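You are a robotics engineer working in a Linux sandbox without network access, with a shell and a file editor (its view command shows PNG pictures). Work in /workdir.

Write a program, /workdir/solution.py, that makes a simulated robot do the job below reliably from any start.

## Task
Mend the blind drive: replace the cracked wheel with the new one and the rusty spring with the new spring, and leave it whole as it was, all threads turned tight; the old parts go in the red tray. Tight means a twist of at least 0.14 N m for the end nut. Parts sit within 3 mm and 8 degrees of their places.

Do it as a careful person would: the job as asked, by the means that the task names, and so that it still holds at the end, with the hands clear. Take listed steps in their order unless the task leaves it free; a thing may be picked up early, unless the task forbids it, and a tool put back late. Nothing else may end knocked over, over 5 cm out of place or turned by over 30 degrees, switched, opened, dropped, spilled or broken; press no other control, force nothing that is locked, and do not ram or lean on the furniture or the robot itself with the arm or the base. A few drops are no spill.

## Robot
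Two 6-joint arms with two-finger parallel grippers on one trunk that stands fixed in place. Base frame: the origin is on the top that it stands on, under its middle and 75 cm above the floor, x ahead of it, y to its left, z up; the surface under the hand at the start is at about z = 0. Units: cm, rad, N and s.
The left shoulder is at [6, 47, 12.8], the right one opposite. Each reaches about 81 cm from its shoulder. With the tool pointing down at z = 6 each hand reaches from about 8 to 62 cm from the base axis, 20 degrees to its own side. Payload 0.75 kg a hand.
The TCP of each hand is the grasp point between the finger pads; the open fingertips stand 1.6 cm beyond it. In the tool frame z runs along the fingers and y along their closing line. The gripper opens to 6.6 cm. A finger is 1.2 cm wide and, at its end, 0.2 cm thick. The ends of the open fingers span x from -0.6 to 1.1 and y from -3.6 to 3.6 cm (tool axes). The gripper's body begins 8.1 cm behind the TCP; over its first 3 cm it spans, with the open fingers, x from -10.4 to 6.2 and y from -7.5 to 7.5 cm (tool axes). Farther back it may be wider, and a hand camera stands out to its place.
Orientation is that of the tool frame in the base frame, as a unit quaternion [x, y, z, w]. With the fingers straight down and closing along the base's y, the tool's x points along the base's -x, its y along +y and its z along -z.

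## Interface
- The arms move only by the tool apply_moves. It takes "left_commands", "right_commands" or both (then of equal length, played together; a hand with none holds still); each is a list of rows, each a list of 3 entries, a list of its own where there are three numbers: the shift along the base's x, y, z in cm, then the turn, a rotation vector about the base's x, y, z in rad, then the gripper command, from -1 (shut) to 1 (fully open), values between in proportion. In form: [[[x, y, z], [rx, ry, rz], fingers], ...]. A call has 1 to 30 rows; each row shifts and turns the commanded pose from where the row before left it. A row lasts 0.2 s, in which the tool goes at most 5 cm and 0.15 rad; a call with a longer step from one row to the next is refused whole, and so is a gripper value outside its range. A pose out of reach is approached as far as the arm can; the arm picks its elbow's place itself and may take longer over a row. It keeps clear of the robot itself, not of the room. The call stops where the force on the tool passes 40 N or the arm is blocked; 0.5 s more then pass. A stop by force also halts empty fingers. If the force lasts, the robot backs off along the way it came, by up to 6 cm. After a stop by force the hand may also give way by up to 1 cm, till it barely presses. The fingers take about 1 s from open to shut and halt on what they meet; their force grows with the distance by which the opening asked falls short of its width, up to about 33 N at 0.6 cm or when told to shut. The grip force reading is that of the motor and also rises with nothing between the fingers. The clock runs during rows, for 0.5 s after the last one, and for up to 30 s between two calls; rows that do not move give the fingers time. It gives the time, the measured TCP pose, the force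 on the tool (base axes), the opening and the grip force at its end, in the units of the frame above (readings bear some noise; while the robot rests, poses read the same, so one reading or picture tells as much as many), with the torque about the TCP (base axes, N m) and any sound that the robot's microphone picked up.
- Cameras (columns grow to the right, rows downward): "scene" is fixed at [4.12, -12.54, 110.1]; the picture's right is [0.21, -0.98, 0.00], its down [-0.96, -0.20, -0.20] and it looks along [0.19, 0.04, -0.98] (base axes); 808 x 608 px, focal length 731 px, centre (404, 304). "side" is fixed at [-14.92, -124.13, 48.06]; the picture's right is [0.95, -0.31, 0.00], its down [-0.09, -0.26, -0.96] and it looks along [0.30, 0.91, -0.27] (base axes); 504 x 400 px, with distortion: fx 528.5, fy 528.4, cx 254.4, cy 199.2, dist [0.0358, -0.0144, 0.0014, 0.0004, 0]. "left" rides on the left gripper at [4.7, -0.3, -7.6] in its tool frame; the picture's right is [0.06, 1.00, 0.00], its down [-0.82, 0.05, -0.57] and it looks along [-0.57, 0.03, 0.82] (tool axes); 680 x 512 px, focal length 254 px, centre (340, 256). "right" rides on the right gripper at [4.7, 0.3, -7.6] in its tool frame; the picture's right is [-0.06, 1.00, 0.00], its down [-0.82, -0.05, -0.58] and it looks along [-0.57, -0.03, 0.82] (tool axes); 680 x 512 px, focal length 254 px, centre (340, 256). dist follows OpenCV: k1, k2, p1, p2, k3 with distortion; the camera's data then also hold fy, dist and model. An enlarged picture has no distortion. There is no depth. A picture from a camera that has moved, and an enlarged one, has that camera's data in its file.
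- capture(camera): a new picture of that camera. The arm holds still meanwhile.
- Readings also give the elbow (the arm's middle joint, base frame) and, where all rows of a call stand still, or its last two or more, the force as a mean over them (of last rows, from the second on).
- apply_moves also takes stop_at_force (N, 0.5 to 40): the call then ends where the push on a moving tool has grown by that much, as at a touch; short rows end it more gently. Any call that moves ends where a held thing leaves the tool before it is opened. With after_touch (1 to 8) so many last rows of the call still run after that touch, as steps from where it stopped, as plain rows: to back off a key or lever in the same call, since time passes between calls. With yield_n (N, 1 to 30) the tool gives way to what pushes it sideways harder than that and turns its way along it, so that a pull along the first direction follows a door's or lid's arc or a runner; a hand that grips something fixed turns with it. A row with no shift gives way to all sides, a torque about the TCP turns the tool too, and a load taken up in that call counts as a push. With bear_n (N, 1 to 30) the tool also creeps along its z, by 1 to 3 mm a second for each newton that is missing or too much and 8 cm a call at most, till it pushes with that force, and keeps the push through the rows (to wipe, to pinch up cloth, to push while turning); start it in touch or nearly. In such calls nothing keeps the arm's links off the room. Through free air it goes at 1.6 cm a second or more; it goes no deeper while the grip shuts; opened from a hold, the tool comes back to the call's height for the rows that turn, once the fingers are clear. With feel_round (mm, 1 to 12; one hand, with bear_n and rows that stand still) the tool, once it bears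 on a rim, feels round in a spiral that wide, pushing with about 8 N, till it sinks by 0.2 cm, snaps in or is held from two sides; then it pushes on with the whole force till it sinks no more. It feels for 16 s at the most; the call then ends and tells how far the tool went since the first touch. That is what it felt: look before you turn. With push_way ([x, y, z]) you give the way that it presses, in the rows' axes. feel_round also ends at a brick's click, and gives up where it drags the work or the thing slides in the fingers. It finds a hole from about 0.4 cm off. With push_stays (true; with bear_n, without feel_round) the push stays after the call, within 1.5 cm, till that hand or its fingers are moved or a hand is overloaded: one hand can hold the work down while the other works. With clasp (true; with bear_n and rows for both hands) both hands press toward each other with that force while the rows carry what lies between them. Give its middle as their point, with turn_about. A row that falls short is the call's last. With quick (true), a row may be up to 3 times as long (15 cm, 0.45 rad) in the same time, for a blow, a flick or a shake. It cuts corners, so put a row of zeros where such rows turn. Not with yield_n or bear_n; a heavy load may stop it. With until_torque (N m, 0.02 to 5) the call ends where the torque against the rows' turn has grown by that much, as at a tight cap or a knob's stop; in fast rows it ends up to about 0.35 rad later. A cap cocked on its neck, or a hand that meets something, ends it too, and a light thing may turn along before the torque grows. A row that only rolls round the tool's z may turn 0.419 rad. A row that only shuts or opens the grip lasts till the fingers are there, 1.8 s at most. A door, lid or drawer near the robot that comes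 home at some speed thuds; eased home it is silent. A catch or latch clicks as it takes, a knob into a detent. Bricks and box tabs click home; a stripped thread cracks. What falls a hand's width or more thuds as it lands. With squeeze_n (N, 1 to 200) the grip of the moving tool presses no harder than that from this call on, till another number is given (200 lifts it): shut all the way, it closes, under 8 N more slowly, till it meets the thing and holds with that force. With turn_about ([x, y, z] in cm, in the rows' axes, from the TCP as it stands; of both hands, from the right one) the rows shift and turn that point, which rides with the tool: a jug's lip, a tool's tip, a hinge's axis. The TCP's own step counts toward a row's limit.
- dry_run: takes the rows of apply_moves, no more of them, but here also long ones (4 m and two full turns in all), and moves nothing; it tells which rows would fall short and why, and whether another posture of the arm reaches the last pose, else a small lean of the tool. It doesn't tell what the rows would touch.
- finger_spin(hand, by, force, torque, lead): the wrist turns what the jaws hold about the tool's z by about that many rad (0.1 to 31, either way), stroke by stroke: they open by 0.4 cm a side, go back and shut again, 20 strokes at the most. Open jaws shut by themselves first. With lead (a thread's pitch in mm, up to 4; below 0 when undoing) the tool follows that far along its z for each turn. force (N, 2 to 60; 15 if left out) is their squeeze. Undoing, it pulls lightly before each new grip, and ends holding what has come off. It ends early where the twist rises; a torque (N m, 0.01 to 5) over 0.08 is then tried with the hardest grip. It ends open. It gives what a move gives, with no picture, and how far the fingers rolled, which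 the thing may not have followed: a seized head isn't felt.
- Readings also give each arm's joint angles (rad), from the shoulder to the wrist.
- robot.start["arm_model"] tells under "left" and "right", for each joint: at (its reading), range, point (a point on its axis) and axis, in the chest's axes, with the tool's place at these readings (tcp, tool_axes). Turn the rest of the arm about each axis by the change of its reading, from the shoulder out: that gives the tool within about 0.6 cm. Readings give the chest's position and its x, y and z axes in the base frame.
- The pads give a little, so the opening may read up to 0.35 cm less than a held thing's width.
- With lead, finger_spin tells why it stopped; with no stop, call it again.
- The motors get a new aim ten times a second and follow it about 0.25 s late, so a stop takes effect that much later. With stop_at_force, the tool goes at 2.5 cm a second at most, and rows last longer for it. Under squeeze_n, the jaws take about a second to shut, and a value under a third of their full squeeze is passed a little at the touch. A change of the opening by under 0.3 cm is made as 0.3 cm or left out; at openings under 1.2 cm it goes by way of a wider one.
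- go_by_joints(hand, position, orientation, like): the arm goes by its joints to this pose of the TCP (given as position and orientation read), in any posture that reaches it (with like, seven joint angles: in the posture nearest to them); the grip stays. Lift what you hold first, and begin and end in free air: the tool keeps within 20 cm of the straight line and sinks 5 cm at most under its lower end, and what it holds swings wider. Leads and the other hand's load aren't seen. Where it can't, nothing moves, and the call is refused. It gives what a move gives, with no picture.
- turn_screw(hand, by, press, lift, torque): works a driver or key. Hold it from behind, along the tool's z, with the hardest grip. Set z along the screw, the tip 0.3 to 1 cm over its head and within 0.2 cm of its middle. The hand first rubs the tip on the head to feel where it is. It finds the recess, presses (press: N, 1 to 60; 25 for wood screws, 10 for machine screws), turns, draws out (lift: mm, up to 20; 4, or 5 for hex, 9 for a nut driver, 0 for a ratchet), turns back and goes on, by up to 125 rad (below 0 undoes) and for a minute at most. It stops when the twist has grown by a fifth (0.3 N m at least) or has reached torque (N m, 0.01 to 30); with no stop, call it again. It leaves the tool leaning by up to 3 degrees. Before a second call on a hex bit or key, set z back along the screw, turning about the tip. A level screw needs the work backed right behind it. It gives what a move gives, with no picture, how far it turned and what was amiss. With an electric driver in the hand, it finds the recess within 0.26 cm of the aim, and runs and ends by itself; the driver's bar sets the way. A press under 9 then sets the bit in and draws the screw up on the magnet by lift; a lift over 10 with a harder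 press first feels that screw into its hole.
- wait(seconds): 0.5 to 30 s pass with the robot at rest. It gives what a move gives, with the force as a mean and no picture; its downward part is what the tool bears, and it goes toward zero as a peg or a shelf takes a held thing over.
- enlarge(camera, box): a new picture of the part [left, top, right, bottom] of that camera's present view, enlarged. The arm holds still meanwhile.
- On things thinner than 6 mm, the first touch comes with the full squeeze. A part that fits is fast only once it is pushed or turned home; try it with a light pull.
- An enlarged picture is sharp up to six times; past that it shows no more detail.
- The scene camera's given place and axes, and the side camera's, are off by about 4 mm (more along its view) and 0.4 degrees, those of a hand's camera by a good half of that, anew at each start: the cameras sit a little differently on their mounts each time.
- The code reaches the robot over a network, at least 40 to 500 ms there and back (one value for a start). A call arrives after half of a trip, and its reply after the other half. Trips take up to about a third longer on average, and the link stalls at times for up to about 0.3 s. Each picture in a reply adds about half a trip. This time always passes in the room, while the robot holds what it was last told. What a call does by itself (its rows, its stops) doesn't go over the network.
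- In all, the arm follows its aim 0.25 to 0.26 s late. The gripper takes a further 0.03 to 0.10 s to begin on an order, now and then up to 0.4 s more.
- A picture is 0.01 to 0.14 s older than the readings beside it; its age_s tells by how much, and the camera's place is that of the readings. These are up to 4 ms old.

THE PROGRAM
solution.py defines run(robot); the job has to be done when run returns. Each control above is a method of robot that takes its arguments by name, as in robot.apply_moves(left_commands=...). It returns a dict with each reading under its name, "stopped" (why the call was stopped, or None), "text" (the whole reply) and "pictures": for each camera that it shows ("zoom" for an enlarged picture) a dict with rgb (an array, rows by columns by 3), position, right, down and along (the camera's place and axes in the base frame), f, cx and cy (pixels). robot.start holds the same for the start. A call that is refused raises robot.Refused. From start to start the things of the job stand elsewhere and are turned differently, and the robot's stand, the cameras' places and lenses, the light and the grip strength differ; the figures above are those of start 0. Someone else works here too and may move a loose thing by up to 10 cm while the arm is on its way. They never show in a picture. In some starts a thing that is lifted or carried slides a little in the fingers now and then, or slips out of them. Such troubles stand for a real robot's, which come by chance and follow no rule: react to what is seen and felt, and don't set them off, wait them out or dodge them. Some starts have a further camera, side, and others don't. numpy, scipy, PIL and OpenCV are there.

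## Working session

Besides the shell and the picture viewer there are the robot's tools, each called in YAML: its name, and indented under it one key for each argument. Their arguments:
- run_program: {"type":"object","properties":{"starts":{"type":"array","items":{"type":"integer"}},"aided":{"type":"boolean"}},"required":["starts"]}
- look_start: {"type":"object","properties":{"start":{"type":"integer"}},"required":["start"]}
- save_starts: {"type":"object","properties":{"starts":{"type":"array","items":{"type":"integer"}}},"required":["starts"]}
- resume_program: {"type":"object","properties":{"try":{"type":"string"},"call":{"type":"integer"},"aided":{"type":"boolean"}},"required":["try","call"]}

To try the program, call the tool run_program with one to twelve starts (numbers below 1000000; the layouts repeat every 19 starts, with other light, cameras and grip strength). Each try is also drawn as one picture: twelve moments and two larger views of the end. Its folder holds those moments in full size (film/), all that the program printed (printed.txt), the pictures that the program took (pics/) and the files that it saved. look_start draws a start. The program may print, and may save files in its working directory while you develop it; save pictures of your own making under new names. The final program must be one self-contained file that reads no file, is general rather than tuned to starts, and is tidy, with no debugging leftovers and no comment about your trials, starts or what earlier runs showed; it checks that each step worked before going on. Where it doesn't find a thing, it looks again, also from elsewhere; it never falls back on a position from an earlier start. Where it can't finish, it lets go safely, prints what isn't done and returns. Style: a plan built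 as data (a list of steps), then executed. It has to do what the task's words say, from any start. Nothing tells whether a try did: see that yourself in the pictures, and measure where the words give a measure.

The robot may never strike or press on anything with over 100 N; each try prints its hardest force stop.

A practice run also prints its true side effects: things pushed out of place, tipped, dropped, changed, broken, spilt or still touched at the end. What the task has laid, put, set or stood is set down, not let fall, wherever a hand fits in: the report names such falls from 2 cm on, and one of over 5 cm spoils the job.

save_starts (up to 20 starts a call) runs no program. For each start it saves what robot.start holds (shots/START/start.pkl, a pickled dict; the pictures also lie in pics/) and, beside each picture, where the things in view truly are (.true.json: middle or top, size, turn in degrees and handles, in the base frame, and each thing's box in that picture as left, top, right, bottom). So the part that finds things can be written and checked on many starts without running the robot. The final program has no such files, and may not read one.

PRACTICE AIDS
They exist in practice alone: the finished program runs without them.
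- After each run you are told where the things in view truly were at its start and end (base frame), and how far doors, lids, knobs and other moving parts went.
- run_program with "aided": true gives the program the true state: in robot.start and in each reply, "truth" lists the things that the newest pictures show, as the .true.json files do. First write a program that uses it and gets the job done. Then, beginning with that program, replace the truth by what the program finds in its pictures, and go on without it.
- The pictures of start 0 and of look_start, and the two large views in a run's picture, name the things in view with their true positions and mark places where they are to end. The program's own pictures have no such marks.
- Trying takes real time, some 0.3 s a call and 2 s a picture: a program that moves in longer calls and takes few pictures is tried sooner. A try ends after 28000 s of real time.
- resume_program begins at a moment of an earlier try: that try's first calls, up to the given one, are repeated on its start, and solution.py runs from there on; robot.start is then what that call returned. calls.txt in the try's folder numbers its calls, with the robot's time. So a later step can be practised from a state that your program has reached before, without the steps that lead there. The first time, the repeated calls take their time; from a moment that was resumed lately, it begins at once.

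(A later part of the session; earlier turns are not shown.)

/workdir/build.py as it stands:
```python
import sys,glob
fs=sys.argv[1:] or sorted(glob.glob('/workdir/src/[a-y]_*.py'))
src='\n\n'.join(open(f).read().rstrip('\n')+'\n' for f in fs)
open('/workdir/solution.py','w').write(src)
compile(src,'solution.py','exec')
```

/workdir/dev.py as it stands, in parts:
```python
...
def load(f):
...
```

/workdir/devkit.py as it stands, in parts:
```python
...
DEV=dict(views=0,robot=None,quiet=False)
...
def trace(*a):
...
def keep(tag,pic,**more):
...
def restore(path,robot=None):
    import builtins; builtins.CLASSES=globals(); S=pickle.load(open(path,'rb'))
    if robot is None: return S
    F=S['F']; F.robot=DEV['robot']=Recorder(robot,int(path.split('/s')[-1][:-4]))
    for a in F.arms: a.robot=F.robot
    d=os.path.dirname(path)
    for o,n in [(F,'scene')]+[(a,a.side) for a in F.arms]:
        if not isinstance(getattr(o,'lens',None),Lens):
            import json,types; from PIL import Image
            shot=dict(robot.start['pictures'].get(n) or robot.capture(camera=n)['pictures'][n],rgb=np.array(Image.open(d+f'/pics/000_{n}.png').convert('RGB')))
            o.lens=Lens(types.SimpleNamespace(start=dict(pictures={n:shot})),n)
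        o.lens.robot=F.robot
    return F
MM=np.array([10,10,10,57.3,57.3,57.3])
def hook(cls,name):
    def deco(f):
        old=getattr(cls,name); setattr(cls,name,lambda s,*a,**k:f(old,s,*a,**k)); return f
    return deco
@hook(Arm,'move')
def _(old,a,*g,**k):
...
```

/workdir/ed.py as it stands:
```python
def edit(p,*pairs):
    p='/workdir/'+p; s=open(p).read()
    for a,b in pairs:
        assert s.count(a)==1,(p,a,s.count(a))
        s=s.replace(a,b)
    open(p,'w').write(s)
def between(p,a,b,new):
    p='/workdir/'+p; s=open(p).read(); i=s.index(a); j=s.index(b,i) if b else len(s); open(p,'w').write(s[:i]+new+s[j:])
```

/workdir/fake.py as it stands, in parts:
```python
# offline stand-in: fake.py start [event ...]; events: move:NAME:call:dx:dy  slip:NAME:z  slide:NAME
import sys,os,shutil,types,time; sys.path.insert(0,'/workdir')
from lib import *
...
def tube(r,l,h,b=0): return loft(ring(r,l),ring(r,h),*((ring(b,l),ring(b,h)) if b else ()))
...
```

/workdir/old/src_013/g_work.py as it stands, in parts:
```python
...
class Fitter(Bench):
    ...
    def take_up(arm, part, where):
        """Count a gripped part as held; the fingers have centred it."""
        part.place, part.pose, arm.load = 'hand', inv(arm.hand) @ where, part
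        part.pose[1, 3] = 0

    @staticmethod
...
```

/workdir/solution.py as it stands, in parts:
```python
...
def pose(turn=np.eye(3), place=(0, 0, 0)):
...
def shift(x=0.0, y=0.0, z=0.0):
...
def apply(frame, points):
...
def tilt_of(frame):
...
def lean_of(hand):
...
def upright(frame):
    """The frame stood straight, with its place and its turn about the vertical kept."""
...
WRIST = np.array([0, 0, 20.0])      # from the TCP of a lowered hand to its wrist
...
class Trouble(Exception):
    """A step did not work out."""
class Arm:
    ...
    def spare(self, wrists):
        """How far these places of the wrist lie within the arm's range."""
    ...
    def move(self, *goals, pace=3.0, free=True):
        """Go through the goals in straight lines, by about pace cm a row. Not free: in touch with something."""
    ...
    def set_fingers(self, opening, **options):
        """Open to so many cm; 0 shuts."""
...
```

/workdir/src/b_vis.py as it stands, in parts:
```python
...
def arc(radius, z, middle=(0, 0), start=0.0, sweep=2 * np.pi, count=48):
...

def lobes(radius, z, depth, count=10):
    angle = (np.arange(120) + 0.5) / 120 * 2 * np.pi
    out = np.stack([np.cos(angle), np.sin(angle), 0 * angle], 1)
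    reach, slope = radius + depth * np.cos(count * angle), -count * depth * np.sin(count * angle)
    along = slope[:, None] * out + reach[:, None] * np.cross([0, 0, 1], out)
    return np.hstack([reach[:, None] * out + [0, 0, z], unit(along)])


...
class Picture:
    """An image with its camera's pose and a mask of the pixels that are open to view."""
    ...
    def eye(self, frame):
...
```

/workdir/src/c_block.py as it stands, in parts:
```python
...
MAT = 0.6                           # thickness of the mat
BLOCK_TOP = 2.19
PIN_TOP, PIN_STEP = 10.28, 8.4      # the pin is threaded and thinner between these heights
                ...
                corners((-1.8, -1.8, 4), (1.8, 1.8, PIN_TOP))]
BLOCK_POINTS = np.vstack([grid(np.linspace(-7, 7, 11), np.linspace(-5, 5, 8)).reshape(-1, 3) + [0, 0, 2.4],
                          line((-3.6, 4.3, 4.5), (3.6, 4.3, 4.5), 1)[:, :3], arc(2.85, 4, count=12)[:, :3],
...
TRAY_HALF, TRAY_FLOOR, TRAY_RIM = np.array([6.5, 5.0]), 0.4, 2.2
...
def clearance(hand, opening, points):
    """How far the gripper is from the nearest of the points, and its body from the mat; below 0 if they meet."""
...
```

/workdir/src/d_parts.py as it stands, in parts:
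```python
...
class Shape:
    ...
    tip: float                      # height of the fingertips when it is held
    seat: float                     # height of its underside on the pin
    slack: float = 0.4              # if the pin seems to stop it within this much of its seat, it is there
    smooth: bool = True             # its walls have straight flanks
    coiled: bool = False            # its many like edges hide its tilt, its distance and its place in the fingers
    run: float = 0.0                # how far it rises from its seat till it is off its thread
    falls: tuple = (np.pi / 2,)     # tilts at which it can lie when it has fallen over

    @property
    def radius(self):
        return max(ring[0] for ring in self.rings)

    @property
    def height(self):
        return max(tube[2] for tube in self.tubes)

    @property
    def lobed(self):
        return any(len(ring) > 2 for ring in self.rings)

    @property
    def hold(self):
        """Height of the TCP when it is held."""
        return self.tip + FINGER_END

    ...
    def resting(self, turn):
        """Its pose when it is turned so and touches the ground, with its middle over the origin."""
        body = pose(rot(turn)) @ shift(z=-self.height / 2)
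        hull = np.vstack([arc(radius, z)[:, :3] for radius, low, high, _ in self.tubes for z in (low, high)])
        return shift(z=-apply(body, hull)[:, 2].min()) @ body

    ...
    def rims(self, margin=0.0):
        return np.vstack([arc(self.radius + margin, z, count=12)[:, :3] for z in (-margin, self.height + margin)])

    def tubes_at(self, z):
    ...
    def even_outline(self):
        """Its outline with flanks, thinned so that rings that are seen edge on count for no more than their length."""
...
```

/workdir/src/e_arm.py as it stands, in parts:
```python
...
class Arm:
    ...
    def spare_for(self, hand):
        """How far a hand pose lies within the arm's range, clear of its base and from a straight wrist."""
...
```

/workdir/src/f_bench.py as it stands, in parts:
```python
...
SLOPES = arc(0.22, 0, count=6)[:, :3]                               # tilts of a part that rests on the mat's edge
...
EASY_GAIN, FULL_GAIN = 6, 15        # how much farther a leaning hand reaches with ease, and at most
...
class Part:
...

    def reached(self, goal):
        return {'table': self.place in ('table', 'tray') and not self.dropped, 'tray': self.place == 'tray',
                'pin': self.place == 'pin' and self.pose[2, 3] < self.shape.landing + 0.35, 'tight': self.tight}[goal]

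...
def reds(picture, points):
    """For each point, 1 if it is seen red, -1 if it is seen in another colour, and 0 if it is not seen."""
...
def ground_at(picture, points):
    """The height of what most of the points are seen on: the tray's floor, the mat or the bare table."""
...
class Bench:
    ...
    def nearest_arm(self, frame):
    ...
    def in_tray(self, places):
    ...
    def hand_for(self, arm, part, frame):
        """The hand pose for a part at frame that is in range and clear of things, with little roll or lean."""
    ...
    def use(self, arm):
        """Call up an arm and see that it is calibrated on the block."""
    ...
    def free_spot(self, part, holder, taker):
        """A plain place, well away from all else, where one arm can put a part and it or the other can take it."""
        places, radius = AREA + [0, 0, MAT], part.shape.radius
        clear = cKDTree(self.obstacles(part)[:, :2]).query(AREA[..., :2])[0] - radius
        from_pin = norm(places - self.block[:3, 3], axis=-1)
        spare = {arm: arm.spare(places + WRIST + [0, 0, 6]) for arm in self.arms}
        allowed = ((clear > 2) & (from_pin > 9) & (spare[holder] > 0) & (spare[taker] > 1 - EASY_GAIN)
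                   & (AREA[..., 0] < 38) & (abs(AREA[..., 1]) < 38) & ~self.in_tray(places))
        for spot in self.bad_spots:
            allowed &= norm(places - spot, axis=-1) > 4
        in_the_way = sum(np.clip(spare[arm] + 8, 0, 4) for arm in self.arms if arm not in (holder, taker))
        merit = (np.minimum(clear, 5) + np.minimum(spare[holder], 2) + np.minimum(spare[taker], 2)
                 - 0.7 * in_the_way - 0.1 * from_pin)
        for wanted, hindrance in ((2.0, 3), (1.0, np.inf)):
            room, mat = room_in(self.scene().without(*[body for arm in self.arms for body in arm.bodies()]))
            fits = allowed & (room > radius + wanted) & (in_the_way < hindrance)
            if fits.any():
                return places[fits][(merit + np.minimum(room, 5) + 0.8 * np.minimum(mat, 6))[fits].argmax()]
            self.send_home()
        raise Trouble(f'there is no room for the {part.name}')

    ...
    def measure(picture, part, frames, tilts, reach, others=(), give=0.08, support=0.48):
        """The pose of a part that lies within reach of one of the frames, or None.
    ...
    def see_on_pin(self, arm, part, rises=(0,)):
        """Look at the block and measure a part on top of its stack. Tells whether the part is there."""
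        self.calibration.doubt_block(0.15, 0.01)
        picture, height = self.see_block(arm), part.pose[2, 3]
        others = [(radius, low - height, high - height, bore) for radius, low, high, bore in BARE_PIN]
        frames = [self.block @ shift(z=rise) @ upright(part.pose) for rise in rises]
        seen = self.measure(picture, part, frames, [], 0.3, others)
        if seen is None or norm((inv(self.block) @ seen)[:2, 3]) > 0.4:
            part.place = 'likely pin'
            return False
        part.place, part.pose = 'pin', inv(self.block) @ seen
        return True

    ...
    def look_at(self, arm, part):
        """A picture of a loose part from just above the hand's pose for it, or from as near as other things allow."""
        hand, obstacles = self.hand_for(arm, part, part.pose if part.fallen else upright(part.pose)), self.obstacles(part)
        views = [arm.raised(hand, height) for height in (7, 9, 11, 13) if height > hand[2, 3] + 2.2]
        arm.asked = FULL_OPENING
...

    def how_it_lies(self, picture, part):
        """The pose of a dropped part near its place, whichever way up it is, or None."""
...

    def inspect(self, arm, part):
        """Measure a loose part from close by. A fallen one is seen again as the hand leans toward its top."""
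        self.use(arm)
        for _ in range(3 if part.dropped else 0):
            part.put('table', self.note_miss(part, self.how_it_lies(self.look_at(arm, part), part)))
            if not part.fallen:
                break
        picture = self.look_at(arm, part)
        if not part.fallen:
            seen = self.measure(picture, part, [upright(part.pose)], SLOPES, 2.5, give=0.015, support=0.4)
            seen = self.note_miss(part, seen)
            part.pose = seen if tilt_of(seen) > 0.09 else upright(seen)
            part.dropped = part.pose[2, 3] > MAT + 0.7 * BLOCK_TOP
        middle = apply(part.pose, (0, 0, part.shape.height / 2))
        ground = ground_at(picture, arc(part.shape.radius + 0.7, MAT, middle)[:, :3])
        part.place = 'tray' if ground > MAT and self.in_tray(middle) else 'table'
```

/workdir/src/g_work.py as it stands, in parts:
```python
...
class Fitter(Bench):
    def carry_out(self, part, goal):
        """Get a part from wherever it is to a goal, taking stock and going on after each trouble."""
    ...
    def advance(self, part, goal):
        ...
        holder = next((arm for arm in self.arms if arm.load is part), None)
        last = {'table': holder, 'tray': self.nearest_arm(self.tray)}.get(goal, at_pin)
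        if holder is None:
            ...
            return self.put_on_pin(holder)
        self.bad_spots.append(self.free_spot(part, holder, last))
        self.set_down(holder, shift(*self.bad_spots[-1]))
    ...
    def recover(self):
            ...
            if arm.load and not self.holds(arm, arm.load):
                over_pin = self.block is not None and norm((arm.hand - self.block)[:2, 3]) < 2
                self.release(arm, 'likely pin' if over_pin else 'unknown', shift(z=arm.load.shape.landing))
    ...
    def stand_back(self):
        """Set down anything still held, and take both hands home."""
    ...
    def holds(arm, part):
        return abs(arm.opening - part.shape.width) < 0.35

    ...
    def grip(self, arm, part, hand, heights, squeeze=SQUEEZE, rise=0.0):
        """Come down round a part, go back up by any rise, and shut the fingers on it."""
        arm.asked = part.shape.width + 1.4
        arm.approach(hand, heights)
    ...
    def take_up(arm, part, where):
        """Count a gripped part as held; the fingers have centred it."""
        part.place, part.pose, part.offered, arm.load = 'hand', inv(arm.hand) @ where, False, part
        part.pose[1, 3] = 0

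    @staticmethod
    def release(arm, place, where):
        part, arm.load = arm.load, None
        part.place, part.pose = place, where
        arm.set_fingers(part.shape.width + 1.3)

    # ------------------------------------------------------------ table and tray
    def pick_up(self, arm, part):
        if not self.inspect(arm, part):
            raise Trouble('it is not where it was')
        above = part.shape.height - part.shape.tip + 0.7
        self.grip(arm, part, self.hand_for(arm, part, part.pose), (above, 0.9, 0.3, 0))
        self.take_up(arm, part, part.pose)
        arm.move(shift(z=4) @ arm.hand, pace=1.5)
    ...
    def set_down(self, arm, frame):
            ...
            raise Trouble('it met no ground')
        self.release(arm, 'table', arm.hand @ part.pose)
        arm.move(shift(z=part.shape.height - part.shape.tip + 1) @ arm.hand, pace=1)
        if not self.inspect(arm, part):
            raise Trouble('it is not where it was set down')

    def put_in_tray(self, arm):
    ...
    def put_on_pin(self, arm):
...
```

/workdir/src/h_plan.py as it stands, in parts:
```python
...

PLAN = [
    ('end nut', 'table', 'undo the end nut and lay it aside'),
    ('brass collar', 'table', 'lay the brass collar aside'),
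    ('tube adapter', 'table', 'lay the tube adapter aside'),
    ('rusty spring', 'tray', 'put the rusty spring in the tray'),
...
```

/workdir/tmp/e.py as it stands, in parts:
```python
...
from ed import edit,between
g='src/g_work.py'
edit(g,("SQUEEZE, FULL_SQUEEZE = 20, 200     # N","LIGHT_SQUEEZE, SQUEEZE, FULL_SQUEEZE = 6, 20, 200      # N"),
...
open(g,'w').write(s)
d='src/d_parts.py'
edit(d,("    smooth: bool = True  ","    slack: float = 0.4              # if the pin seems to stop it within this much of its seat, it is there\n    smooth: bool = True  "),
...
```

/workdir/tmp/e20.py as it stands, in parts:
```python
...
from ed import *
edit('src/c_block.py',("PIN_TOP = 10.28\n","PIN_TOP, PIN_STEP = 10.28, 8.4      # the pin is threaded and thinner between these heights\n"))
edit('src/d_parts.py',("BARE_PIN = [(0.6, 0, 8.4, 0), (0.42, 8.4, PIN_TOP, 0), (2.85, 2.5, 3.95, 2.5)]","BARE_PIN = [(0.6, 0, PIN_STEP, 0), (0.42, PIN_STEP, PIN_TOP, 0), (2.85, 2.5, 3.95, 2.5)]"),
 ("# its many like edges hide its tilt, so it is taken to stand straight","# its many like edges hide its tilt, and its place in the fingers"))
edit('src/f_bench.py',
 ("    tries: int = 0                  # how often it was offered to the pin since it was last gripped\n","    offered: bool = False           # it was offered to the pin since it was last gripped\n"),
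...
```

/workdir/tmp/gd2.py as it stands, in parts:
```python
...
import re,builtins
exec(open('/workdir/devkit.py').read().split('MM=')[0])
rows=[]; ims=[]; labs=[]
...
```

```bash
cd /workdir && cat > tmp/e1.py <<'EOF'
import sys; sys.path.insert(0,'/workdir')
from ed import *
edit('src/b_vis.py',('''def lobes(radius''','''def drum(radius, low, high):
    """Points round the two ends of a cylinder."""
    return np.vstack([arc(radius, z, count=12)[:, :3] for z in (low, high)])


def lobes(radius'''))
edit('src/c_block.py',('''BLOCK_POINTS = np''','''PIN_BODIES = [drum(2.9, 2.5, 4), drum(1.8, 4, PIN_TOP)]
BLOCK_POINTS = np'''))
edit('src/d_parts.py',
('''        hull = np.vstack([arc(radius, z)[:, :3] for radius, low, high, _ in self.tubes for z in (low, high)])
''','''        hull = np.vstack([drum(*tube[:3]) for tube in self.tubes])
'''),
('''        return np.vstack([arc(self.radius + margin, z, count=12)[:, :3] for z in (-margin, self.height + margin)])
''','''        return drum(self.radius + margin, -margin, self.height + margin)
'''))
edit('src/f_bench.py',
('''    def reached(self, goal):''','''    @property
    def depth(self):
        """How far the fingers reach down over it."""
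        return self.shape.radius + 1 if self.fallen else self.shape.height - self.shape.tip

    def put(self, place, where):
        self.place, self.pose, self.fallen = place, where, tilt_of(where) > 0.5

    def reached(self, goal):'''),
('''        merit = (np.minimum(clear, 5) + np.minimum(spare[holder], 2) + np.minimum(spare[taker], 2)
                 - 0.7 * in_the_way - 0.1 * from_pin)''',
'''        merit = (np.minimum(clear, 5) + np.minimum(spare[holder], FULL_GAIN if part.fallen else 2)
                 + np.minimum(spare[taker], 2) - 0.7 * in_the_way - 0.1 * from_pin)'''),
('''        part.place, part.pose = 'pin', inv(self.block) @ seen
''','''        part.put('pin', inv(self.block) @ seen)
'''),
('''        hand, obstacles = self.hand_for(arm, part, part.pose if part.fallen else upright(part.pose)), self.obstacles(part)
''','''        hand = self.hand_for(arm, part, part.pose if part.fallen else upright(part.pose))
        obstacles = self.obstacles(part)
'''),
('''    def how_it_lies(self''','''    def where_it_stands(self, picture, part):
        """The pose of an upright part near its place, or None."""
        seen = self.measure(picture, part, [upright(part.pose)], SLOPES, 2.5, give=0.015, support=0.4)
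        if seen is not None and part.shape.coiled:
            ground = ground_at(picture, apply(seen, arc(part.shape.radius + 0.7, 0)[:, :3]))
            ray = (seen - picture.camera)[:3, 3]
            seen = shift(*ray / ray[2] * (np.clip(seen[2, 3], ground - 0.15, ground + 0.15) - seen[2, 3])) @ seen
        return seen if seen is None or tilt_of(seen) > 0.09 else upright(seen)

    def how_it_lies(self'''))
between('src/f_bench.py','    def inspect(self',None,'''    def inspect(self, arm, part):
        """Measure a loose part from close by. A dropped one is seen again from the hand's new pose for it."""
        self.use(arm)
        for _ in range(3):
            picture, dropped = self.look_at(arm, part), part.dropped
            seen = self.how_it_lies(picture, part) if dropped else self.where_it_stands(picture, part)
            if seen is None:
                part.place = 'unknown'
                self.misses.append((part, part.pose[:3, 3]))
                raise Trouble('it is not where it was')
            middle = apply(seen, (0, 0, part.shape.height / 2))
            on_red = reds(picture, arc(part.shape.radius + 0.7, MAT + TRAY_FLOOR, middle)[:, :3]).mean() > 0
            part.put('tray' if on_red and self.in_tray(middle) else 'table', seen)
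            part.dropped = part.fallen or seen[2, 3] > MAT + 0.7 * BLOCK_TOP
            if not dropped:
                return
''')
between('src/g_work.py',"        last = {'table': holder",'        self.bad_spots.append(','''        aside = goal == 'table' or part.fallen
        last = holder if aside else self.nearest_arm(self.tray if goal == 'tray' else self.block)
        if holder is None:
            reaches = last and last.spare(part.pose[:3, 3] + WRIST + [0, 0, 6]) > -EASY_GAIN
            taker = last if reaches else self.nearest_arm(part.pose)
            self.inspect(taker, part)
            return part.reached(goal) or self.pick_up(taker, part)
        self.use(holder)
        if holder is last and not aside:
            if goal == 'tray':
                return self.put_in_tray(holder)
            if not part.offered and lean_of(part.pose) < 0.25:
                return self.put_on_pin(holder)
''')
edit('src/g_work.py',
('''                over_pin = self.block is not None''','''                arm.load.dropped = True
                over_pin = self.block is not None'''),
('abs(arm.opening - part.shape.width)','abs(arm.opening - part.width)'),
('arm.asked = part.shape.width + 1.4','arm.asked = part.width + 1.4'),
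('''        part.place, part.pose, part.offered, arm.load = 'hand', inv(arm.hand) @ where, False, part
        part.pose[1, 3] = 0
''','''        part.place, part.pose, arm.load = 'hand', inv(arm.hand) @ where, part
        part.pose[1, 3], part.offered, part.dropped = 0, False, part.fallen
'''),
('''        part, arm.load = arm.load, None
        part.place, part.pose = place, where
        arm.set_fingers(part.shape.width + 1.3)
''','''        part, opening, arm.load = arm.load, arm.load.width + 1.3, None
        part.put(place, where)
        arm.set_fingers(opening)
'''),
('''        if not self.inspect(arm, part):
            raise Trouble('it is not where it was')
        above = part.shape.height - part.shape.tip + 0.7
        self.grip(arm, part, self.hand_for(arm, part, part.pose), (above, 0.9, 0.3, 0))
''','''        self.grip(arm, part, self.hand_for(arm, part, part.pose), (part.depth + 0.7, 0.9, 0.3, 0))
'''),
('''        self.release(arm, 'table', arm.hand @ part.pose)
        arm.move(shift(z=part.shape.height - part.shape.tip + 1) @ arm.hand, pace=1)
        if not self.inspect(arm, part):
            raise Trouble('it is not where it was set down')
''','''        above = shift(z=part.depth + 1) @ arm.hand
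        self.release(arm, 'table', arm.hand @ part.pose)
        arm.move(above, pace=1)
        self.inspect(arm, part)
'''))
edit('src/h_plan.py',('''PLAN = [
''','''PLAN = [
    ('new wheel', 'table', 'find the new wheel'),
    ('new spring', 'table', 'find the new spring'),
'''))
EOF
python3 tmp/e1.py && python3 build.py && python3 -m pyflakes solution.py; awk 'length>120' solution.py; diff old/src_026/f_bench.py src/f_bench.py | head -220; cat fake.py | head -150
```

```text
20a21,22
>     dropped: bool = False           # it may have come to rest any way up, or on the block
>     fallen: bool = False            # it lies on its side or its head, or was picked up so
22a25,36
>     @property
>     def width(self):
>         return 2 * self.shape.radius - 0.1 if self.fallen else self.shape.width
> 
>     @property
>     def depth(self):
>         """How far the fingers reach down over it."""
>         return self.shape.radius + 1 if self.fallen else self.shape.height - self.shape.tip
> 
>     def put(self, place, where):
>         self.place, self.pose, self.fallen = place, where, tilt_of(where) > 0.5
> 
24,25c38,50
<         return {'table': self.place in ('table', 'tray'), 'tray': self.place == 'tray', 'tight': self.tight,
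<                 'pin': self.place == 'pin' and self.pose[2, 3] < self.shape.landing + 0.35}[goal]
---
>         return {'table': self.place in ('table', 'tray') and not self.dropped, 'tray': self.place == 'tray',
>                 'pin': self.place == 'pin' and self.pose[2, 3] < self.shape.landing + 0.35, 'tight': self.tight}[goal]
> 
>     def hands(self, frame):
>         """Hand poses that take it where it lies at frame or, if it is held, stand it there as upright as can be."""
>         if self.place != 'hand':
>             upright_grasps = [frame @ turn @ self.shape.grasp(lean) for turn in TURNS for lean in LEANS]
>             return self.shape.side_grasps(frame, LEANS) if self.fallen else upright_grasps
>         grasp = inv(self.pose)
>         if self.fallen:
>             tilt = max(lean_of(grasp) - LEANS[-1], 0) * unit(np.cross(grasp[:3, 2], [0, 0, -1]))
>             grasp = self.shape.resting(tilt) @ grasp
>         return [frame @ turn @ grasp for turn in TURNS]
89a115
>         self.first_view = None                      # the scene before anything was moved
117,118c143
<         grasps = [inv(part.pose)] if part is arm.load else [part.shape.grasp(lean) for lean in LEANS]
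<         obstacles, boxes = self.obstacles(part), gripper_boxes(part.shape.width + 1.4)
---
>         obstacles = self.obstacles(part)
121,123c146
<             points = apply(inv(hand), obstacles)
<             clear = min(norm(points - np.clip(points, *box), axis=1).min() for box in boxes)
<             over_mat = apply(hand, corners(*boxes[-1]))[:, 2].min() - MAT
---
>             clear = clearance(hand, part.width + 1.4, obstacles)
125c148
<             return (min(clear, over_mat, 2) + 4 * min(arm.spare_for(hand), 0)
---
>             return (min(clear, 2) + 3 * min(clear, 0) + 4 * min(arm.spare_for(hand), 0)
128c151
<         return max((frame @ spin(step * np.pi / 12) @ grasp for step in range(24) for grasp in grasps), key=merit)
---
>         return max(part.hands(frame), key=merit)
173a197
>             self.first_view = self.first_view or picture
197a222,232
>     def without_known(self, picture, bodies):
>         """A coarse picture less the parts that are placed, and less these bodies of the block."""
>         known = [apply(part.pose, part.shape.rims(0.2)) for part in self.at('table', 'tray')]
>         return picture.without(*known, *[apply(self.block, body) for body in bodies]).coarser(16, AREA.mean((0, 1)))
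> 
>     def worth_a_visit(self, part, frame):
>         """Tells whether a hand reaches a sighting, and has not been there twice in vain."""
>         place = frame[:3, 3]
>         return (self.nearest_arm(frame).spare(place + WRIST + [0, 0, 6]) > -FULL_GAIN
>                 and sum(missed is part and norm((at - place)[:2]) < 2 for missed, at in self.misses) < 2)
> 
199,210c234,238
<         """Poses at which a picture may show a part: within reach, and where no other thing is known to be."""
<         known = [apply(other.pose, other.shape.rims(0.2)) for other in self.at('table', 'tray')]
<         picture = picture.without(*known, *[apply(self.block, body) for body in BLOCK_BODIES])
<         fits = picture.coarser(16, AREA.mean((0, 1))).search(part.shape.outline(), tiles(5), 3,
<                                                              (1, 1, 0.3, 0.15, 0.15, 0.001), 30)
<         poses = []
<         for fit in fits:
<             place = fit.pose[:3, 3]
<             if (fit.count > 70 and part.looks_right(picture, fit, 0.45)
<                     and self.nearest_arm(fit.pose).spare(place + WRIST + [0, 0, 6]) > -FULL_GAIN
<                     and sum(missed is part and norm(at - place) < 2 for missed, at in self.misses) < 2
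<                     and all(norm(other[:3, 3] - place) > 2 for other in poses)):
---
>         """Poses at which a picture may show a part standing."""
>         picture, poses = self.without_known(picture, BLOCK_BODIES), []
>         for fit in picture.search(part.shape.outline(), tiles(5), 3, (1, 1, 0.3, 0.15, 0.15, 0.001), 30):
>             if (fit.count > 70 and part.looks_right(picture, fit, 0.45) and self.worth_a_visit(part, fit.pose)
>                     and all(norm((other - fit.pose)[:3, 3]) > 2 for other in poses)):
219,222c247,267
<                     part.place, part.pose = 'table', frame
<                     return
<         self.misses.clear()
<         raise Trouble(f'the {part.name} is nowhere to be seen')
---
>                     return part.put('table', frame)
>         self.find_fallen(part)
> 
>     def find_fallen(self, part):
>         """Search for a part that may lie any way up, where the scene has changed since the start."""
>         self.send_home()
>         now, outline, rests, fits = self.scene(), part.shape.even_outline(), part.shape.rests(), []
>         for region in REGIONS:
>             picture = self.without_known(self.scene(region), PIN_BODIES)
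>             for tile in tiles(7):
>                 for fit in picture.search(outline, [tile @ rest for rest in rests], 4, (1, 1, 1, 0.15, 0.15, 0.3), 3):
>                     skin = apply(fit.pose, part.shape.skin(picture.eye(fit.pose)))
>                     change = norm(now.colours(skin)[0] - self.first_view.colours(skin)[0], axis=1).mean()
>                     if (change > 16 and fit.count > 50 and part.looks_right(picture, fit, 0.6)
>                             and self.worth_a_visit(part, fit.pose)):
>                         fits.append(fit)
>         if not fits:
>             self.misses.clear()
>             raise Trouble(f'the {part.name} is nowhere to be seen')
>         part.dropped = True
>         part.put('table', max(fits, key=Fit.merit).pose)
235,236c280,281
<         merit = (np.minimum(clear, 5) + np.minimum(spare[holder], 2) + np.minimum(spare[taker], 2)
<                  - 0.7 * in_the_way - 0.1 * from_pin)
---
>         merit = (np.minimum(clear, 5) + np.minimum(spare[holder], FULL_GAIN if part.fallen else 2)
>                  + np.minimum(spare[taker], 2) - 0.7 * in_the_way - 0.1 * from_pin)
302c347
<         part.place, part.pose = 'pin', inv(self.block) @ seen
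---
>         part.put('pin', inv(self.block) @ seen)
317,319c362,366
<     def inspect(self, arm, part):
<         """Measure a loose part from just above it. Tells whether it is there."""
<         self.use(arm)
---
>     def look_at(self, arm, part):
>         """A picture of a loose part from just above the hand's pose for it, or from as near as other things allow."""
>         hand = self.hand_for(arm, part, part.pose if part.fallen else upright(part.pose))
>         obstacles = self.obstacles(part)
>         views = [arm.raised(hand, height) for height in (7, 9, 11, 13) if height > hand[2, 3] + 2.2]
321,322c368,372
<         arm.travel(arm.raised(self.hand_for(arm, part, upright(part.pose)), 7.0))
<         picture = arm.look(apply(part.pose, part.shape.rims(2.5)))
---
>         arm.travel(next((view for view in views if clearance(view, FULL_OPENING, obstacles) > 0.3), views[-1]))
>         return arm.look(apply(part.pose, part.shape.rims(2.5)))
> 
>     def where_it_stands(self, picture, part):
>         """The pose of an upright part near its place, or None."""
324,329c374,375
<         if seen is None:
<             part.place = 'unknown'
<             self.misses.append((part, part.pose[:3, 3]))
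<             return False
<         ground = ground_at(picture, apply(seen, arc(part.shape.radius + 0.7, 0)[:, :3]))
<         if part.shape.coiled:
---
>         if seen is not None and part.shape.coiled:
>             ground = ground_at(picture, apply(seen, arc(part.shape.radius + 0.7, 0)[:, :3]))
332,334c378,407
<         part.place = 'tray' if ground > MAT and self.in_tray(seen[:3, 3]) else 'table'
<         part.pose = seen if tilt_of(seen) > 0.09 else upright(seen)
<         return True
---
>         return seen if seen is None or tilt_of(seen) > 0.09 else upright(seen)
> 
>     def how_it_lies(self, picture, part):
>         """The pose of a dropped part near its place, whichever way up it is, or None."""
>         shape, spread = part.shape, (0.5, 0.5, 0.5, 0.15, 0.15, 0.3)
>         outline, middle = shape.even_outline(), apply(part.pose, (0, 0, shape.height / 2))
>         grounds = (MAT, MAT + BLOCK_TOP) if norm((middle - self.block[:3, 3])[:2]) < 10 else (MAT / 2,)
>         coarse, fine = (picture.coarser(detail / shape.radius, middle) for detail in (24, 60))
>         guesses = [shift(*middle[:2], ground) @ rest for ground in grounds for rest in shape.rests()]
>         fits = [fine.fit(outline, fit.pose, (5, 4, 3, 2), spread)
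>                 for fit in coarse.search(outline, guesses, 2.5, spread, 30)[:12]]
>         fits = [fit for fit in fits if fit.count > 45 and part.looks_right(picture, fit, 0.45)]
>         return max(fits, key=Fit.merit).pose if fits else None
> 
>     def inspect(self, arm, part):
>         """Measure a loose part from close by. A dropped one is seen again from the hand's new pose for it."""
>         self.use(arm)
>         for _ in range(3):
>             picture, dropped = self.look_at(arm, part), part.dropped
>             seen = self.how_it_lies(picture, part) if dropped else self.where_it_stands(picture, part)
>             if seen is None:
>                 part.place = 'unknown'
>                 self.misses.append((part, part.pose[:3, 3]))
>                 raise Trouble('it is not where it was')
>             middle = apply(seen, (0, 0, part.shape.height / 2))
>             on_red = reds(picture, arc(part.shape.radius + 0.7, MAT + TRAY_FLOOR, middle)[:, :3]).mean() > 0
>             part.put('tray' if on_red and self.in_tray(middle) else 'table', seen)
>             part.dropped = part.fallen or seen[2, 3] > MAT + 0.7 * BLOCK_TOP
>             if not dropped:
>                 return
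# offline stand-in: fake.py start [event ...]; events: move:NAME:call:dx:dy  slip:NAME:z  slide:NAME
import sys,os,shutil,types,time; sys.path.insert(0,'/workdir')
from lib import *
rng=np.random.default_rng(int(os.environ.get('SEED',0)))
def ring(r,z,d=0,n=40):
    t=np.arange(n)*2*np.pi/n; R=r+d*np.cos(10*t); return np.c_[R*np.cos(t),R*np.sin(t),z+0*t]
def rect(x0,x1,y0,y1,z): return np.array([(x0,y0,z),(x1,y0,z),(x1,y1,z),(x0,y1,z)],float)
def loft(lo,hi,ilo=None,ihi=None):
    F=[[hi]+([ihi] if ihi is not None else []),[lo]+([ilo] if ilo is not None else [])]
    for a,b in((lo,hi),(ilo,ihi)):
        if a is not None: F+=[[np.array([a[k-1],a[k],b[k],b[k-1]])] for k in range(len(a))]
    return F
def tube(r,l,h,b=0): return loft(ring(r,l),ring(r,h),*((ring(b,l),ring(b,h)) if b else ()))
def box(x0,x1,y0,y1,l,h): return loft(rect(x0,x1,y0,y1,l),rect(x0,x1,y0,y1,h))
MESH={WHEEL:tube(2.397,.05,1,.633)+tube(1.347,1,2.6,.633),SPRING:tube(.88,.26,1.6,.68),ADAPTER:loft(ring(1.809,0),ring(1.768,3.5),ring(1.45,0),ring(.647,3.5)),
 COLLAR:tube(1.298,.03,.85,.626),NUT:loft(ring(1.408,.085,.08,80),ring(1.313,1.415,.075,80),ring(.429,.085),ring(.429,1.4))}
COL={'cracked wheel':(150,145,105),'new wheel':(170,185,200),'rusty spring':(80,50,40),'new spring':(130,150,160),'tube adapter':(105,120,128),'brass collar':(130,120,55),'end nut':(50,58,62)}
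BLOCK=[(box(-6.94,6.94,-4.94,4.94,0.06,2.13),(40,52,72)),(box(-3.587,3.587,-3.594,4.125,2.45,2.46)+box(-3.587,3.587,4.125,4.389,2.2,4.458)+box(-5.776,5.776,-.795,.795,2.42,2.428),(110,125,140)),
 (tube(2.844,2.5,3.914,2.5),(170,185,195)),(tube(.6,2.5,8.4)+tube(.42,8.4,10.17)+tube(.304,10.17,10.28),(140,155,170))]
TRAY=loft(rect(-6.5,6.5,-5,5,0),rect(-6.5,6.5,-5,5,2.2),rect(-6.1,6.1,-4.6,4.6,0),rect(-6.1,6.1,-4.6,4.6,2.2))+box(-6.1,6.1,-4.6,4.6,0,.4)
def render(cam,f,c,size,things):
    W,H=size; im=np.full((H,W,3),(130,148,166),np.float32); Z=np.full((H,W),1e9,np.float32); V=inv(cam); L=V[:3,:3]@unit(np.array([.3,.2,1.]))
    for T,faces,col in things:
        M=V@T
        for face in faces:
            P=[apply(M,p) for p in face]
            if P[0][:,2].min()<1:
                if len(P)>1 or P[0][:,2].max()<1: continue
                Q=[]
                for a,b in zip(np.roll(P[0],1,0),P[0]):
                    if (a[2]<1)!=(b[2]<1): Q.append(a+(b-a)*(1-a[2])/(b[2]-a[2]))
                    if b[2]>=1: Q.append(b)
                P=[np.array(Q)]
            px=[c+f*p[:,:2]/p[:,2:] for p in P]; lo=np.maximum(np.floor(px[0].min(0)),0).astype(int); hi=np.minimum(np.ceil(px[0].max(0))+1,size).astype(int)
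            if (hi<=lo).any(): continue
            k=len(P[0]); n=unit(np.cross(P[0][k//3]-P[0][0],P[0][2*k//3]-P[0][0])); m=np.zeros((hi[1]-lo[1],hi[0]-lo[0]),np.uint8)
            cv2.fillPoly(m,[np.round((p-lo)*16).astype(np.int32) for p in px],1,8,4)
            d=(n@P[0][0])/(n[0]*(np.arange(lo[0],hi[0])-c[0])[None]/f+n[1]*(np.arange(lo[1],hi[1])-c[1])[:,None]/f+n[2]+1e-9)
            z=Z[lo[1]:hi[1],lo[0]:hi[0]]; ok=(m>0)&(d<z)&(d>0); z[ok]=d[ok]; im[lo[1]:hi[1],lo[0]:hi[0]][ok]=np.array(col)*(.5+.5*abs(n@L))
    return im
class Fake:
    class Refused(Exception): pass
    def __init__(s,i,events):
        s.start=start(i); s.n=0; s.t=0; s.pics=0; s.events=[e.split(':') for e in events]; s.A={h:Arm(s,h) for h in('left','right')}
        s.K={h:a.chain for h,a in s.A.items()}; s.q={h:a.joints for h,a in s.A.items()}; s.cmd={h:s.K[h].tool for h in s.K}; s.g={h:6.6 for h in s.K}; s.held={h:None for h in s.K}
        s.off={h:rng.normal(size=6)*np.radians([.6,.6,.6,2.5,2.5,2]) for h in s.K}; s.twist=0
        s.T={'block':trT(i,'blind bracket block'),'tray':trT(i,'red tray')}; s.shape={n:sh for n,sh,_,_ in PARTS}
        try: s.mat=trT(i,'green work board')
        except IndexError: s.mat=shift(28.2,-.7)@spin(np.radians(-93))
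        for n,sh,_,on in PARTS:
            if on: s.T[n]=s.T['block']@shift(z=sh.seat)
            else: s.T[n]=shift(*tr(i,n)['centre'][:2],0); s.T[n][2,3]=s.support(n,s.T[n])
        if tr(i,'new wheel')['tilt']>5: s.T['new wheel']=s.T['new wheel']@pose(rot([0,-.24,0]))
        s.turned=0.
    def hand(s,h): return s.K[h].place(s.q[h]+s.off[h])
    def support(s,n,T):
        b=(inv(s.T['block'])@T)[:3,3]; r=norm(b[:2])
        if r<.3: return MAT+s.shape[n].seat+(NUT.run if n=='end nut' else 0)
        if r<1.5 and b[2]>9: return MAT+PIN_TOP
        if (abs((inv(s.T['tray'])@T)[:2,3])<(6,4.5)).all(): return 1.
        return MAT*(abs((inv(s.mat)@T)[:2,3])<(35,15)).all()
    def engaged(s): return s.turned<NUT.run/PITCH*2*np.pi
    def step(s,h):
        K=s.K[h]; a=K.solve(s.cmd[h],s.q[h]); assert abs(a[5])<3.054 and a[2]>.1 and a[0]<1.34,(a,s.cmd[h]); old=s.q[h]
        a=K.solve(s.cmd[h]@pose(rot(rng.normal(size=3)*.002)),a)-np.array([0,-18,-8,0,-2,0])*1e-3; b=np.array([6.5,11,8,2,2,6])*1e-3
        s.q[h]=np.clip(old,a-b,a+b); s.twist=0
        if s.held[h]:
            n,G=s.held[h]; T=s.hand(h)@G; want=max(s.support(n,T),T[2,3]); d=(s.q[h]-old)[5]
            on=norm((T-s.T['block'])[:2,3])<.5
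            if n=='end nut' and on and (s.engaged() or d<-.02 and T[2,3]<MAT+NUT.seat+NUT.run+.1):
                if s.turned+d<-.5: d=-.5-s.turned; s.q[h][5]=old[5]+d; s.twist=.4+min((old[5]+d-a[5])*15,.3)
                s.turned=min(s.turned+d,NUT.run/PITCH*2*np.pi+.01); s.twist=s.twist or -np.sign(d)*(.07+max(-s.turned,0)*.66); want=MAT+NUT.seat+s.turned*PITCH/2/np.pi
            if abs(want-T[2,3])>1e-6: s.q[h]=K.solve(shift(z=want-T[2,3])@K.place(s.q[h]),s.q[h])
            s.T[n]=s.hand(h)@G
            if n=='end nut' and s.engaged(): s.T[n]=shift(*s.T['block'][:2,3],want)@upright(pose(s.T[n][:3,:3]))
            for e in s.events:
                if e[0]=='slip' and e[1]==n and s.T[n][2,3]>float(e[2]) and (len(e)<4 or not on):
                    s.events.remove(e); s.drop(h,1.5*(not on)); s.g[h]=0; print('** slip',n,s.T[n][:3,3]); return 'a held thing left the tool'
                if e[0]=='slide' and e[1]==n and s.T[n][2,3]>12: s.events.remove(e); s.held[h]=(n,shift(.1,0,.3)@pose(rot([0,.15,0]))@G); print('** slide',n)
        H=s.hand(h); assert H[2,3]>1.3,H
        P=np.vstack([apply(s.T['block'],BLOCK_POINTS),apply(s.T['tray'],TRAY_POINTS),TRUNK_POINTS]); p=apply(inv(H),P)
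        if norm((H-s.T['block'])[:2,3])>1 and min(norm(p-np.clip(p,*bx),axis=1).min() for bx in gripper_boxes(s.g[h]))<1e-6: print('!! touch',h,s.n,H[:3,3])
        if norm(s.hand('left')[:3,3]-s.hand('right')[:3,3])<20: print('!! hands close',s.n)
    def drop(s,h,scatter=0):
        n,G=s.held[h]; s.held[h]=None; T=upright(s.T[n]); T[:2,3]+=rng.normal(size=2)*scatter
        if not(n=='end nut' and s.engaged()):
            z=s.support(n,T)
            if T[2,3]-z>.5: print('!! fall',n,round(T[2,3]-z,1))
            T[2,3]=z
        if norm((T-s.T['block'])[:2,3])<.3: T[:2,3]=s.T['block'][:2,3]
        s.T[n]=T
    def fingers(s,h,o):
        if s.held[h]:
            if o>s.g[h]: s.drop(h); s.g[h]=o
            return
        s.g[h]=o
        for n,sh in s.shape.items():
            G=inv(s.hand(h))@s.T[n]
            c=apply(G,(0,0,sh.tip+.3+.6*lean_of(inv(G))))
            if o<sh.width and abs(c[0])<.6 and abs(c[1])<.8 and abs(c[2]-1.33)<.4:
                if abs(c[:2]).max()>.25: print('!! off-centre grip',n,c)
                G[1,3]=0; s.held[h]=(n,G); s.g[h]=sh.width
    def reply(s,stopped=None):
        s.n+=1; r=dict(stopped=stopped,text='',time_s=s.t)
        for e in list(s.events):
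            if e[0]=='move' and s.n>=int(e[2]):
                s.events.remove(e); M=shift(float(e[3]),float(e[4])); print('** moved',e)
                for n in s.shape:
                    if n!=e[1] and e[1] in('block','tray') and norm((s.T[n]-s.T[e[1]])[:2,3])<5 and s.T[n][2,3]<11 and not any(x and x[0]==n for x in s.held.values()): s.T[n]=M@s.T[n]
                s.T[e[1]]=M@s.T[e[1]]
        for h in s.K:
            T=s.K[h].place(s.q[h]); q=s.q[h]
            r.update({h+'_position':T[:3,3],h+'_orientation':Rotation.from_matrix(T[:3,:3]).as_quat(),h+'_joint angles':np.insert(q*s.K[h].signs,2,0),h+'_opening':s.g[h],h+'_wrist_torque':(-T[:3,2]*s.twist).tolist(),h+'_wrist_force':[0,0,0],h+'_gripper_force':0,h+'_elbow':s.elbow(h)})
        return r
    def elbow(s,h):
        K=s.K[h]; F=np.eye(4)
        for k in(0,1): R=rot(K.axes[k]*(s.q[h]-K.rest)[k]); F=F@pose(R,K.points[k]-R@K.points[k])
        return apply(F,K.points[2])
    def apply_moves(s,left_commands=None,right_commands=None,**k):
        assert set(k)<={'squeeze_n','until_torque'}
        for h,rows in(('left',left_commands),('right',right_commands)):
            if rows is None: continue
            assert 1<=len(rows)<=30; json.dumps(rows); s.t+=.8
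            for d,w,g in rows:
                assert norm(d)<=5 and (norm(w)<=.15 or norm(w)<=.419 and norm(np.cross(w,s.cmd[h][:3,2]))<.002) and -1<=g<=1,(d,w,g)
                s.cmd[h]=pose(rot(w)@s.cmd[h][:3,:3],s.cmd[h][:3,3]+d); s.fingers(h,3.3*(g+1)); stop=s.step(h); s.t+=.2
                if s.twist>k.get('until_torque',9)+.07: stop='torque'
                if stop: s.cmd[h]=s.K[h].place(s.q[h]); return s.reply(stop)
        return s.reply()
    def go_by_joints(s,hand,position,orientation): s.cmd[hand]=pose(Rotation.from_quat(orientation).as_matrix(),position); s.step(hand); return s.reply()
    def wait(s,**k): return s.reply()
    def capture(s,camera,box=None):
        d=dict(s.start['pictures'][camera]); size=np.array(d['rgb'].shape[1::-1]); s.n+=1; s.pics+=1
        if camera in s.K:
            T=s.K[camera].place(s.q[camera])@inv(s.A[camera].told_mount); d.update(position=T[:3,3],right=T[:3,0],down=T[:3,1],along=T[:3,2]); cam=s.hand(camera)@inv(s.A[camera].mount)
        else: cam=shift(.6,-.6)@Picture.of(d).camera
        if box:
            b=np.array(box,float); assert (b[:2]>=0).all() and (b[2:]<=size).all(); k=(size/(b[2:]-b[:2])).min(); size=np.round((b[2:]-b[:2])*k).astype(int)
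            d.update(f=d['f']*k,cx=(d['cx']-b[0])*k,cy=(d['cy']-b[1])*k)
        things=[(s.mat,globals()['box'](-35,35,-15,15,0,.6),(57,83,77)),(s.T['tray'],TRAY,(115,42,40)),(np.eye(4),tube(5.5,0,5),(70,75,85))]+[(s.T['block'],m,c) for m,c in BLOCK]+[(s.T[n],MESH[sh],COL[n]) for n,sh in s.shape.items()]
        from scipy.spatial import ConvexHull
        for h,a in s.A.items():
            for B in [apply(s.hand(h),(b-b.mean(0))*.93+b.mean(0)) for b in finger_bodies(s.g[h])]+([] if h==camera else [np.vstack([p+corners((-3,)*3,(3,)*3) for p in pq]) for W in [[a.shoulder,s.elbow(h),apply(s.hand(h),(0,0,-20)),apply(s.hand(h),(0,0,-10))]] for pq in zip(W,W[1:])]):
                things.append((np.eye(4),[[B[t]] for t in ConvexHull(B).simplices],(35,38,42)))
        im=render(cam,2*d['f'],np.array([d['cx'],d['cy']])*2-.5,size*2,things); im=cv2.resize(im,None,fx=.5,fy=.5,interpolation=cv2.INTER_AREA)
        d['rgb']=np.clip(im+rng.normal(size=im.shape),0,255).astype(np.uint8)
        return dict(pictures={camera:d,'zoom':d})
    enlarge=capture
if __name__=='__main__':
    out='/tmp/fk'+sys.argv[1]; shutil.rmtree(out,ignore_errors=True); os.makedirs(out); os.chdir(out)
python3.13: No module named pyflakes
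```

```bash
cd /workdir && cat > tmp/e2.py <<'EOF'
import sys; sys.path.insert(0,'/workdir')
from ed import *
edit('src/f_bench.py',('''        return {'table': self.place in ('table', 'tray') and not self.dropped, 'tray': self.place == 'tray',
                'pin': self.place == 'pin' and self.pose[2, 3] < self.shape.landing + 0.35, 'tight': self.tight}[goal]
''','''        return {'table': self.place == 'table' and not self.dropped, 'tray': self.place == 'tray', 'tight': self.tight,
                'pin': self.place == 'pin' and self.pose[2, 3] < self.shape.landing + 0.35}[goal]
'''))
edit('devkit.py',('''        o.lens.robot=F.robot
''','''        o.lens.robot=F.robot
    import glob
    fv=getattr(F,'first_view',None)
    if fv is None or not fv.rgb.any():
        from PIL import Image
        src=DEV.get('first') or sorted(glob.glob(d+'/pics/*_scene.png'))[1]
        f=F.lens.first; F.first_view=Picture(np.minimum(np.round(np.array(Image.open(src).convert('RGB'))/F.lens.white),255).astype(np.uint8),f.focal,f.centre,f.camera)
'''))
open('/workdir/devkit.py','a').write('''@hook(Bench,'how_it_lies')
def _(old,F,p,part):
    g=part.pose; r=old(F,p,part); q=g if r is None else r
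    trace('   lies',part.name,None if r is None else (apply(r,(0,0,part.shape.height/2)),'axis',r[:3,2],'tilt %.0f'%np.degrees(tilt_of(r))))
    keep('lies '+part.name,p,pose=q,guess=g,edges=part.shape.even_outline()(p.eye(q)),support=float(r is not None)); return r
@hook(Bench,'find_fallen')
def _(old,F,part):
    old(F,part); trace('   fallen',part.name,apply(part.pose,(0,0,part.shape.height/2)),'axis',part.pose[:3,2])
@hook(Bench,'hand_for')
def _(old,F,arm,part,frame):
    h=old(F,arm,part,frame)
    if part.dropped: trace('   hand_for',h[:3,3],'z',h[:3,2],'lean %.2f'%lean_of(h),'to part %.2f'%lean_of(inv(frame)@h),'clear %.1f'%clearance(h,part.width+1.4,F.obstacles(part)),'spare %.1f'%arm.spare_for(h))
    return h
''')
EOF
python3 tmp/e2.py; ls runs/025_start7617/pics | head -12; ls runs/027_start7617/pics | head; cat runs/027_start7617/printed.txt | tail -30
cat > tmp/probe.py <<'EOF'
def run(robot):
    import glob
    DEV['first']=sorted(glob.glob('/workdir/runs/025_start7617/pics/*_scene.png'))[1]
    F=restore('/workdir/runs/027_start7617/s344.pkl',robot)
    for n in ('tube adapter','new wheel'):
        p=F.parts[n]; p.place='unknown'; p.dropped=True
    for n in ('tube adapter','new wheel'):
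        try: F.carry_out(F.parts[n],'table'); print(n,'ok',F.parts[n].pose[:3,3])
        except Trouble as t: print(n,t)
    F.stand_back()
EOF
python3 build.py src/[a-y]_*.py devkit.py tmp/probe.py
```

```text
000_left.json
000_left.png
000_right.json
000_right.png
000_scene.json
000_scene.png
000_side.json
000_side.png
006_scene.json
006_scene.png
007_scene.json
007_scene.png
280_zoom.json
280_zoom.png
282_zoom.json
282_zoom.png
283_zoom.json
283_zoom.png
284_zoom.json
284_zoom.png
285_zoom.json
285_zoom.png
tube adapter r 0.9 -> [-4.  -3.5  4.1] tilt 97 call 260
new wheel r 7.8 -> [10.8 -1.2  1.3] tilt 0 call 273
end nut r 5.4 -> [ 3.5 -9.5  0.1] tilt 180 call 286
new spring r 3.2 -> [-3.5  6.8  0.9] tilt 0 call 299
new wheel r 2.0 -> [-1.1 16.9  1.3] tilt 0 call 312
brass collar r 2.5 -> [1.3 1.  4.1] tilt 90 call 325
new spring trouble the left arm was stopped: it fell short
new wheel r 1.5 -> [ -2.  -19.5   1.8] tilt 90 call 344
```

resume_program:
  try: "027_start7617"
  call: 344
  aided: true

```text
start 7617: the program ran to its end; ended at 801 s after 133 calls; force stops 0; side effects: none; picture: runs/029_start7617/film.png
truly, at the start (base frame, cm): blind bracket block middle [26.6, 8.3, 5.8], turned -94.0 degrees; chain guard middle [26.6, 8.3, 3.9], turned -94.0 degrees; new wheel middle [21.7, 24.6, 1.9], turned 158.0 degrees; new spring middle [32.1, 26.1, 1.5], turned 166.0 degrees; tube adapter middle [26.6, 8.3, 6.5], turned -94.0 degrees; brass collar middle [26.6, 8.3, 8.7], turned -94.0 degrees; end nut middle [26.6, 8.3, 10.0], turned -94.0 degrees; cracked wheel middle [26.6, 8.3, 4.7], turned -94.0 degrees; red tray top [27.3, -23.8, 1.0], turned -89.0 degrees; green work board middle [34.1, 4.3, 0.3], turned -89.0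 degrees; red tray middle [27.3, -23.8, 1.7], turned -89.0 degrees; blind drive leaflet middle [61.6, -0.9, 13.3], turned -89.0 degrees; square bowl middle [55.6, -40.5, 2.2], turned -79.0 degrees
truly, at the end (base frame, cm): blind bracket block middle [26.6, 8.3, 5.8], turned -94.0 degrees; chain guard middle [26.6, 8.3, 3.9], turned -94.0 degrees; new wheel middle [28.2, 22.3, 1.9], turned 46.0 degrees; new spring middle [34.1, 11.3, 1.5], turned 164.0 degrees; tube adapter middle [38.7, 7.0, 2.4], turned -12.0 degrees; brass collar middle [27.9, 7.1, 4.7], turned -136.0 degrees; end nut middle [16.7, 5.7, 0.7], turned 122.0 degrees; cracked wheel middle [27.3, -25.8, 2.3], turned -59.0 degrees; rusty spring middle [27.5, -19.8, 1.9], turned 45.0 degrees; red tray top [27.4, -23.7, 1.0], turned -89.0 degrees; square bowl middle [48.9, 60.7, 17.1], turned -76.0 degrees; red tray middle [27.4, -23.7, 1.7], turned -89.0 degrees; square bowl middle [55.6, -40.5, 2.2], turned -79.0 degrees; square bowl middle [48.0, 73.7, 17.2], turned -94.0 degrees; wire rack middle [53.8, 68.1, 8.6], turned -88.0 degrees; red towel middle [6.6, 74.0, 2.1], its own corners [[9.6, 79.1, 0.1], [11.0, 67.7, 0.1], [6.4, 70.2, 3.7], [3.9, 84.6, 0.1]], 27% lying open
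tube adapter ok [38.9   6.94  0.51]
new wheel: the left arm was stopped: it fell short
new wheel ok [28.44 22.4   0.54]
```

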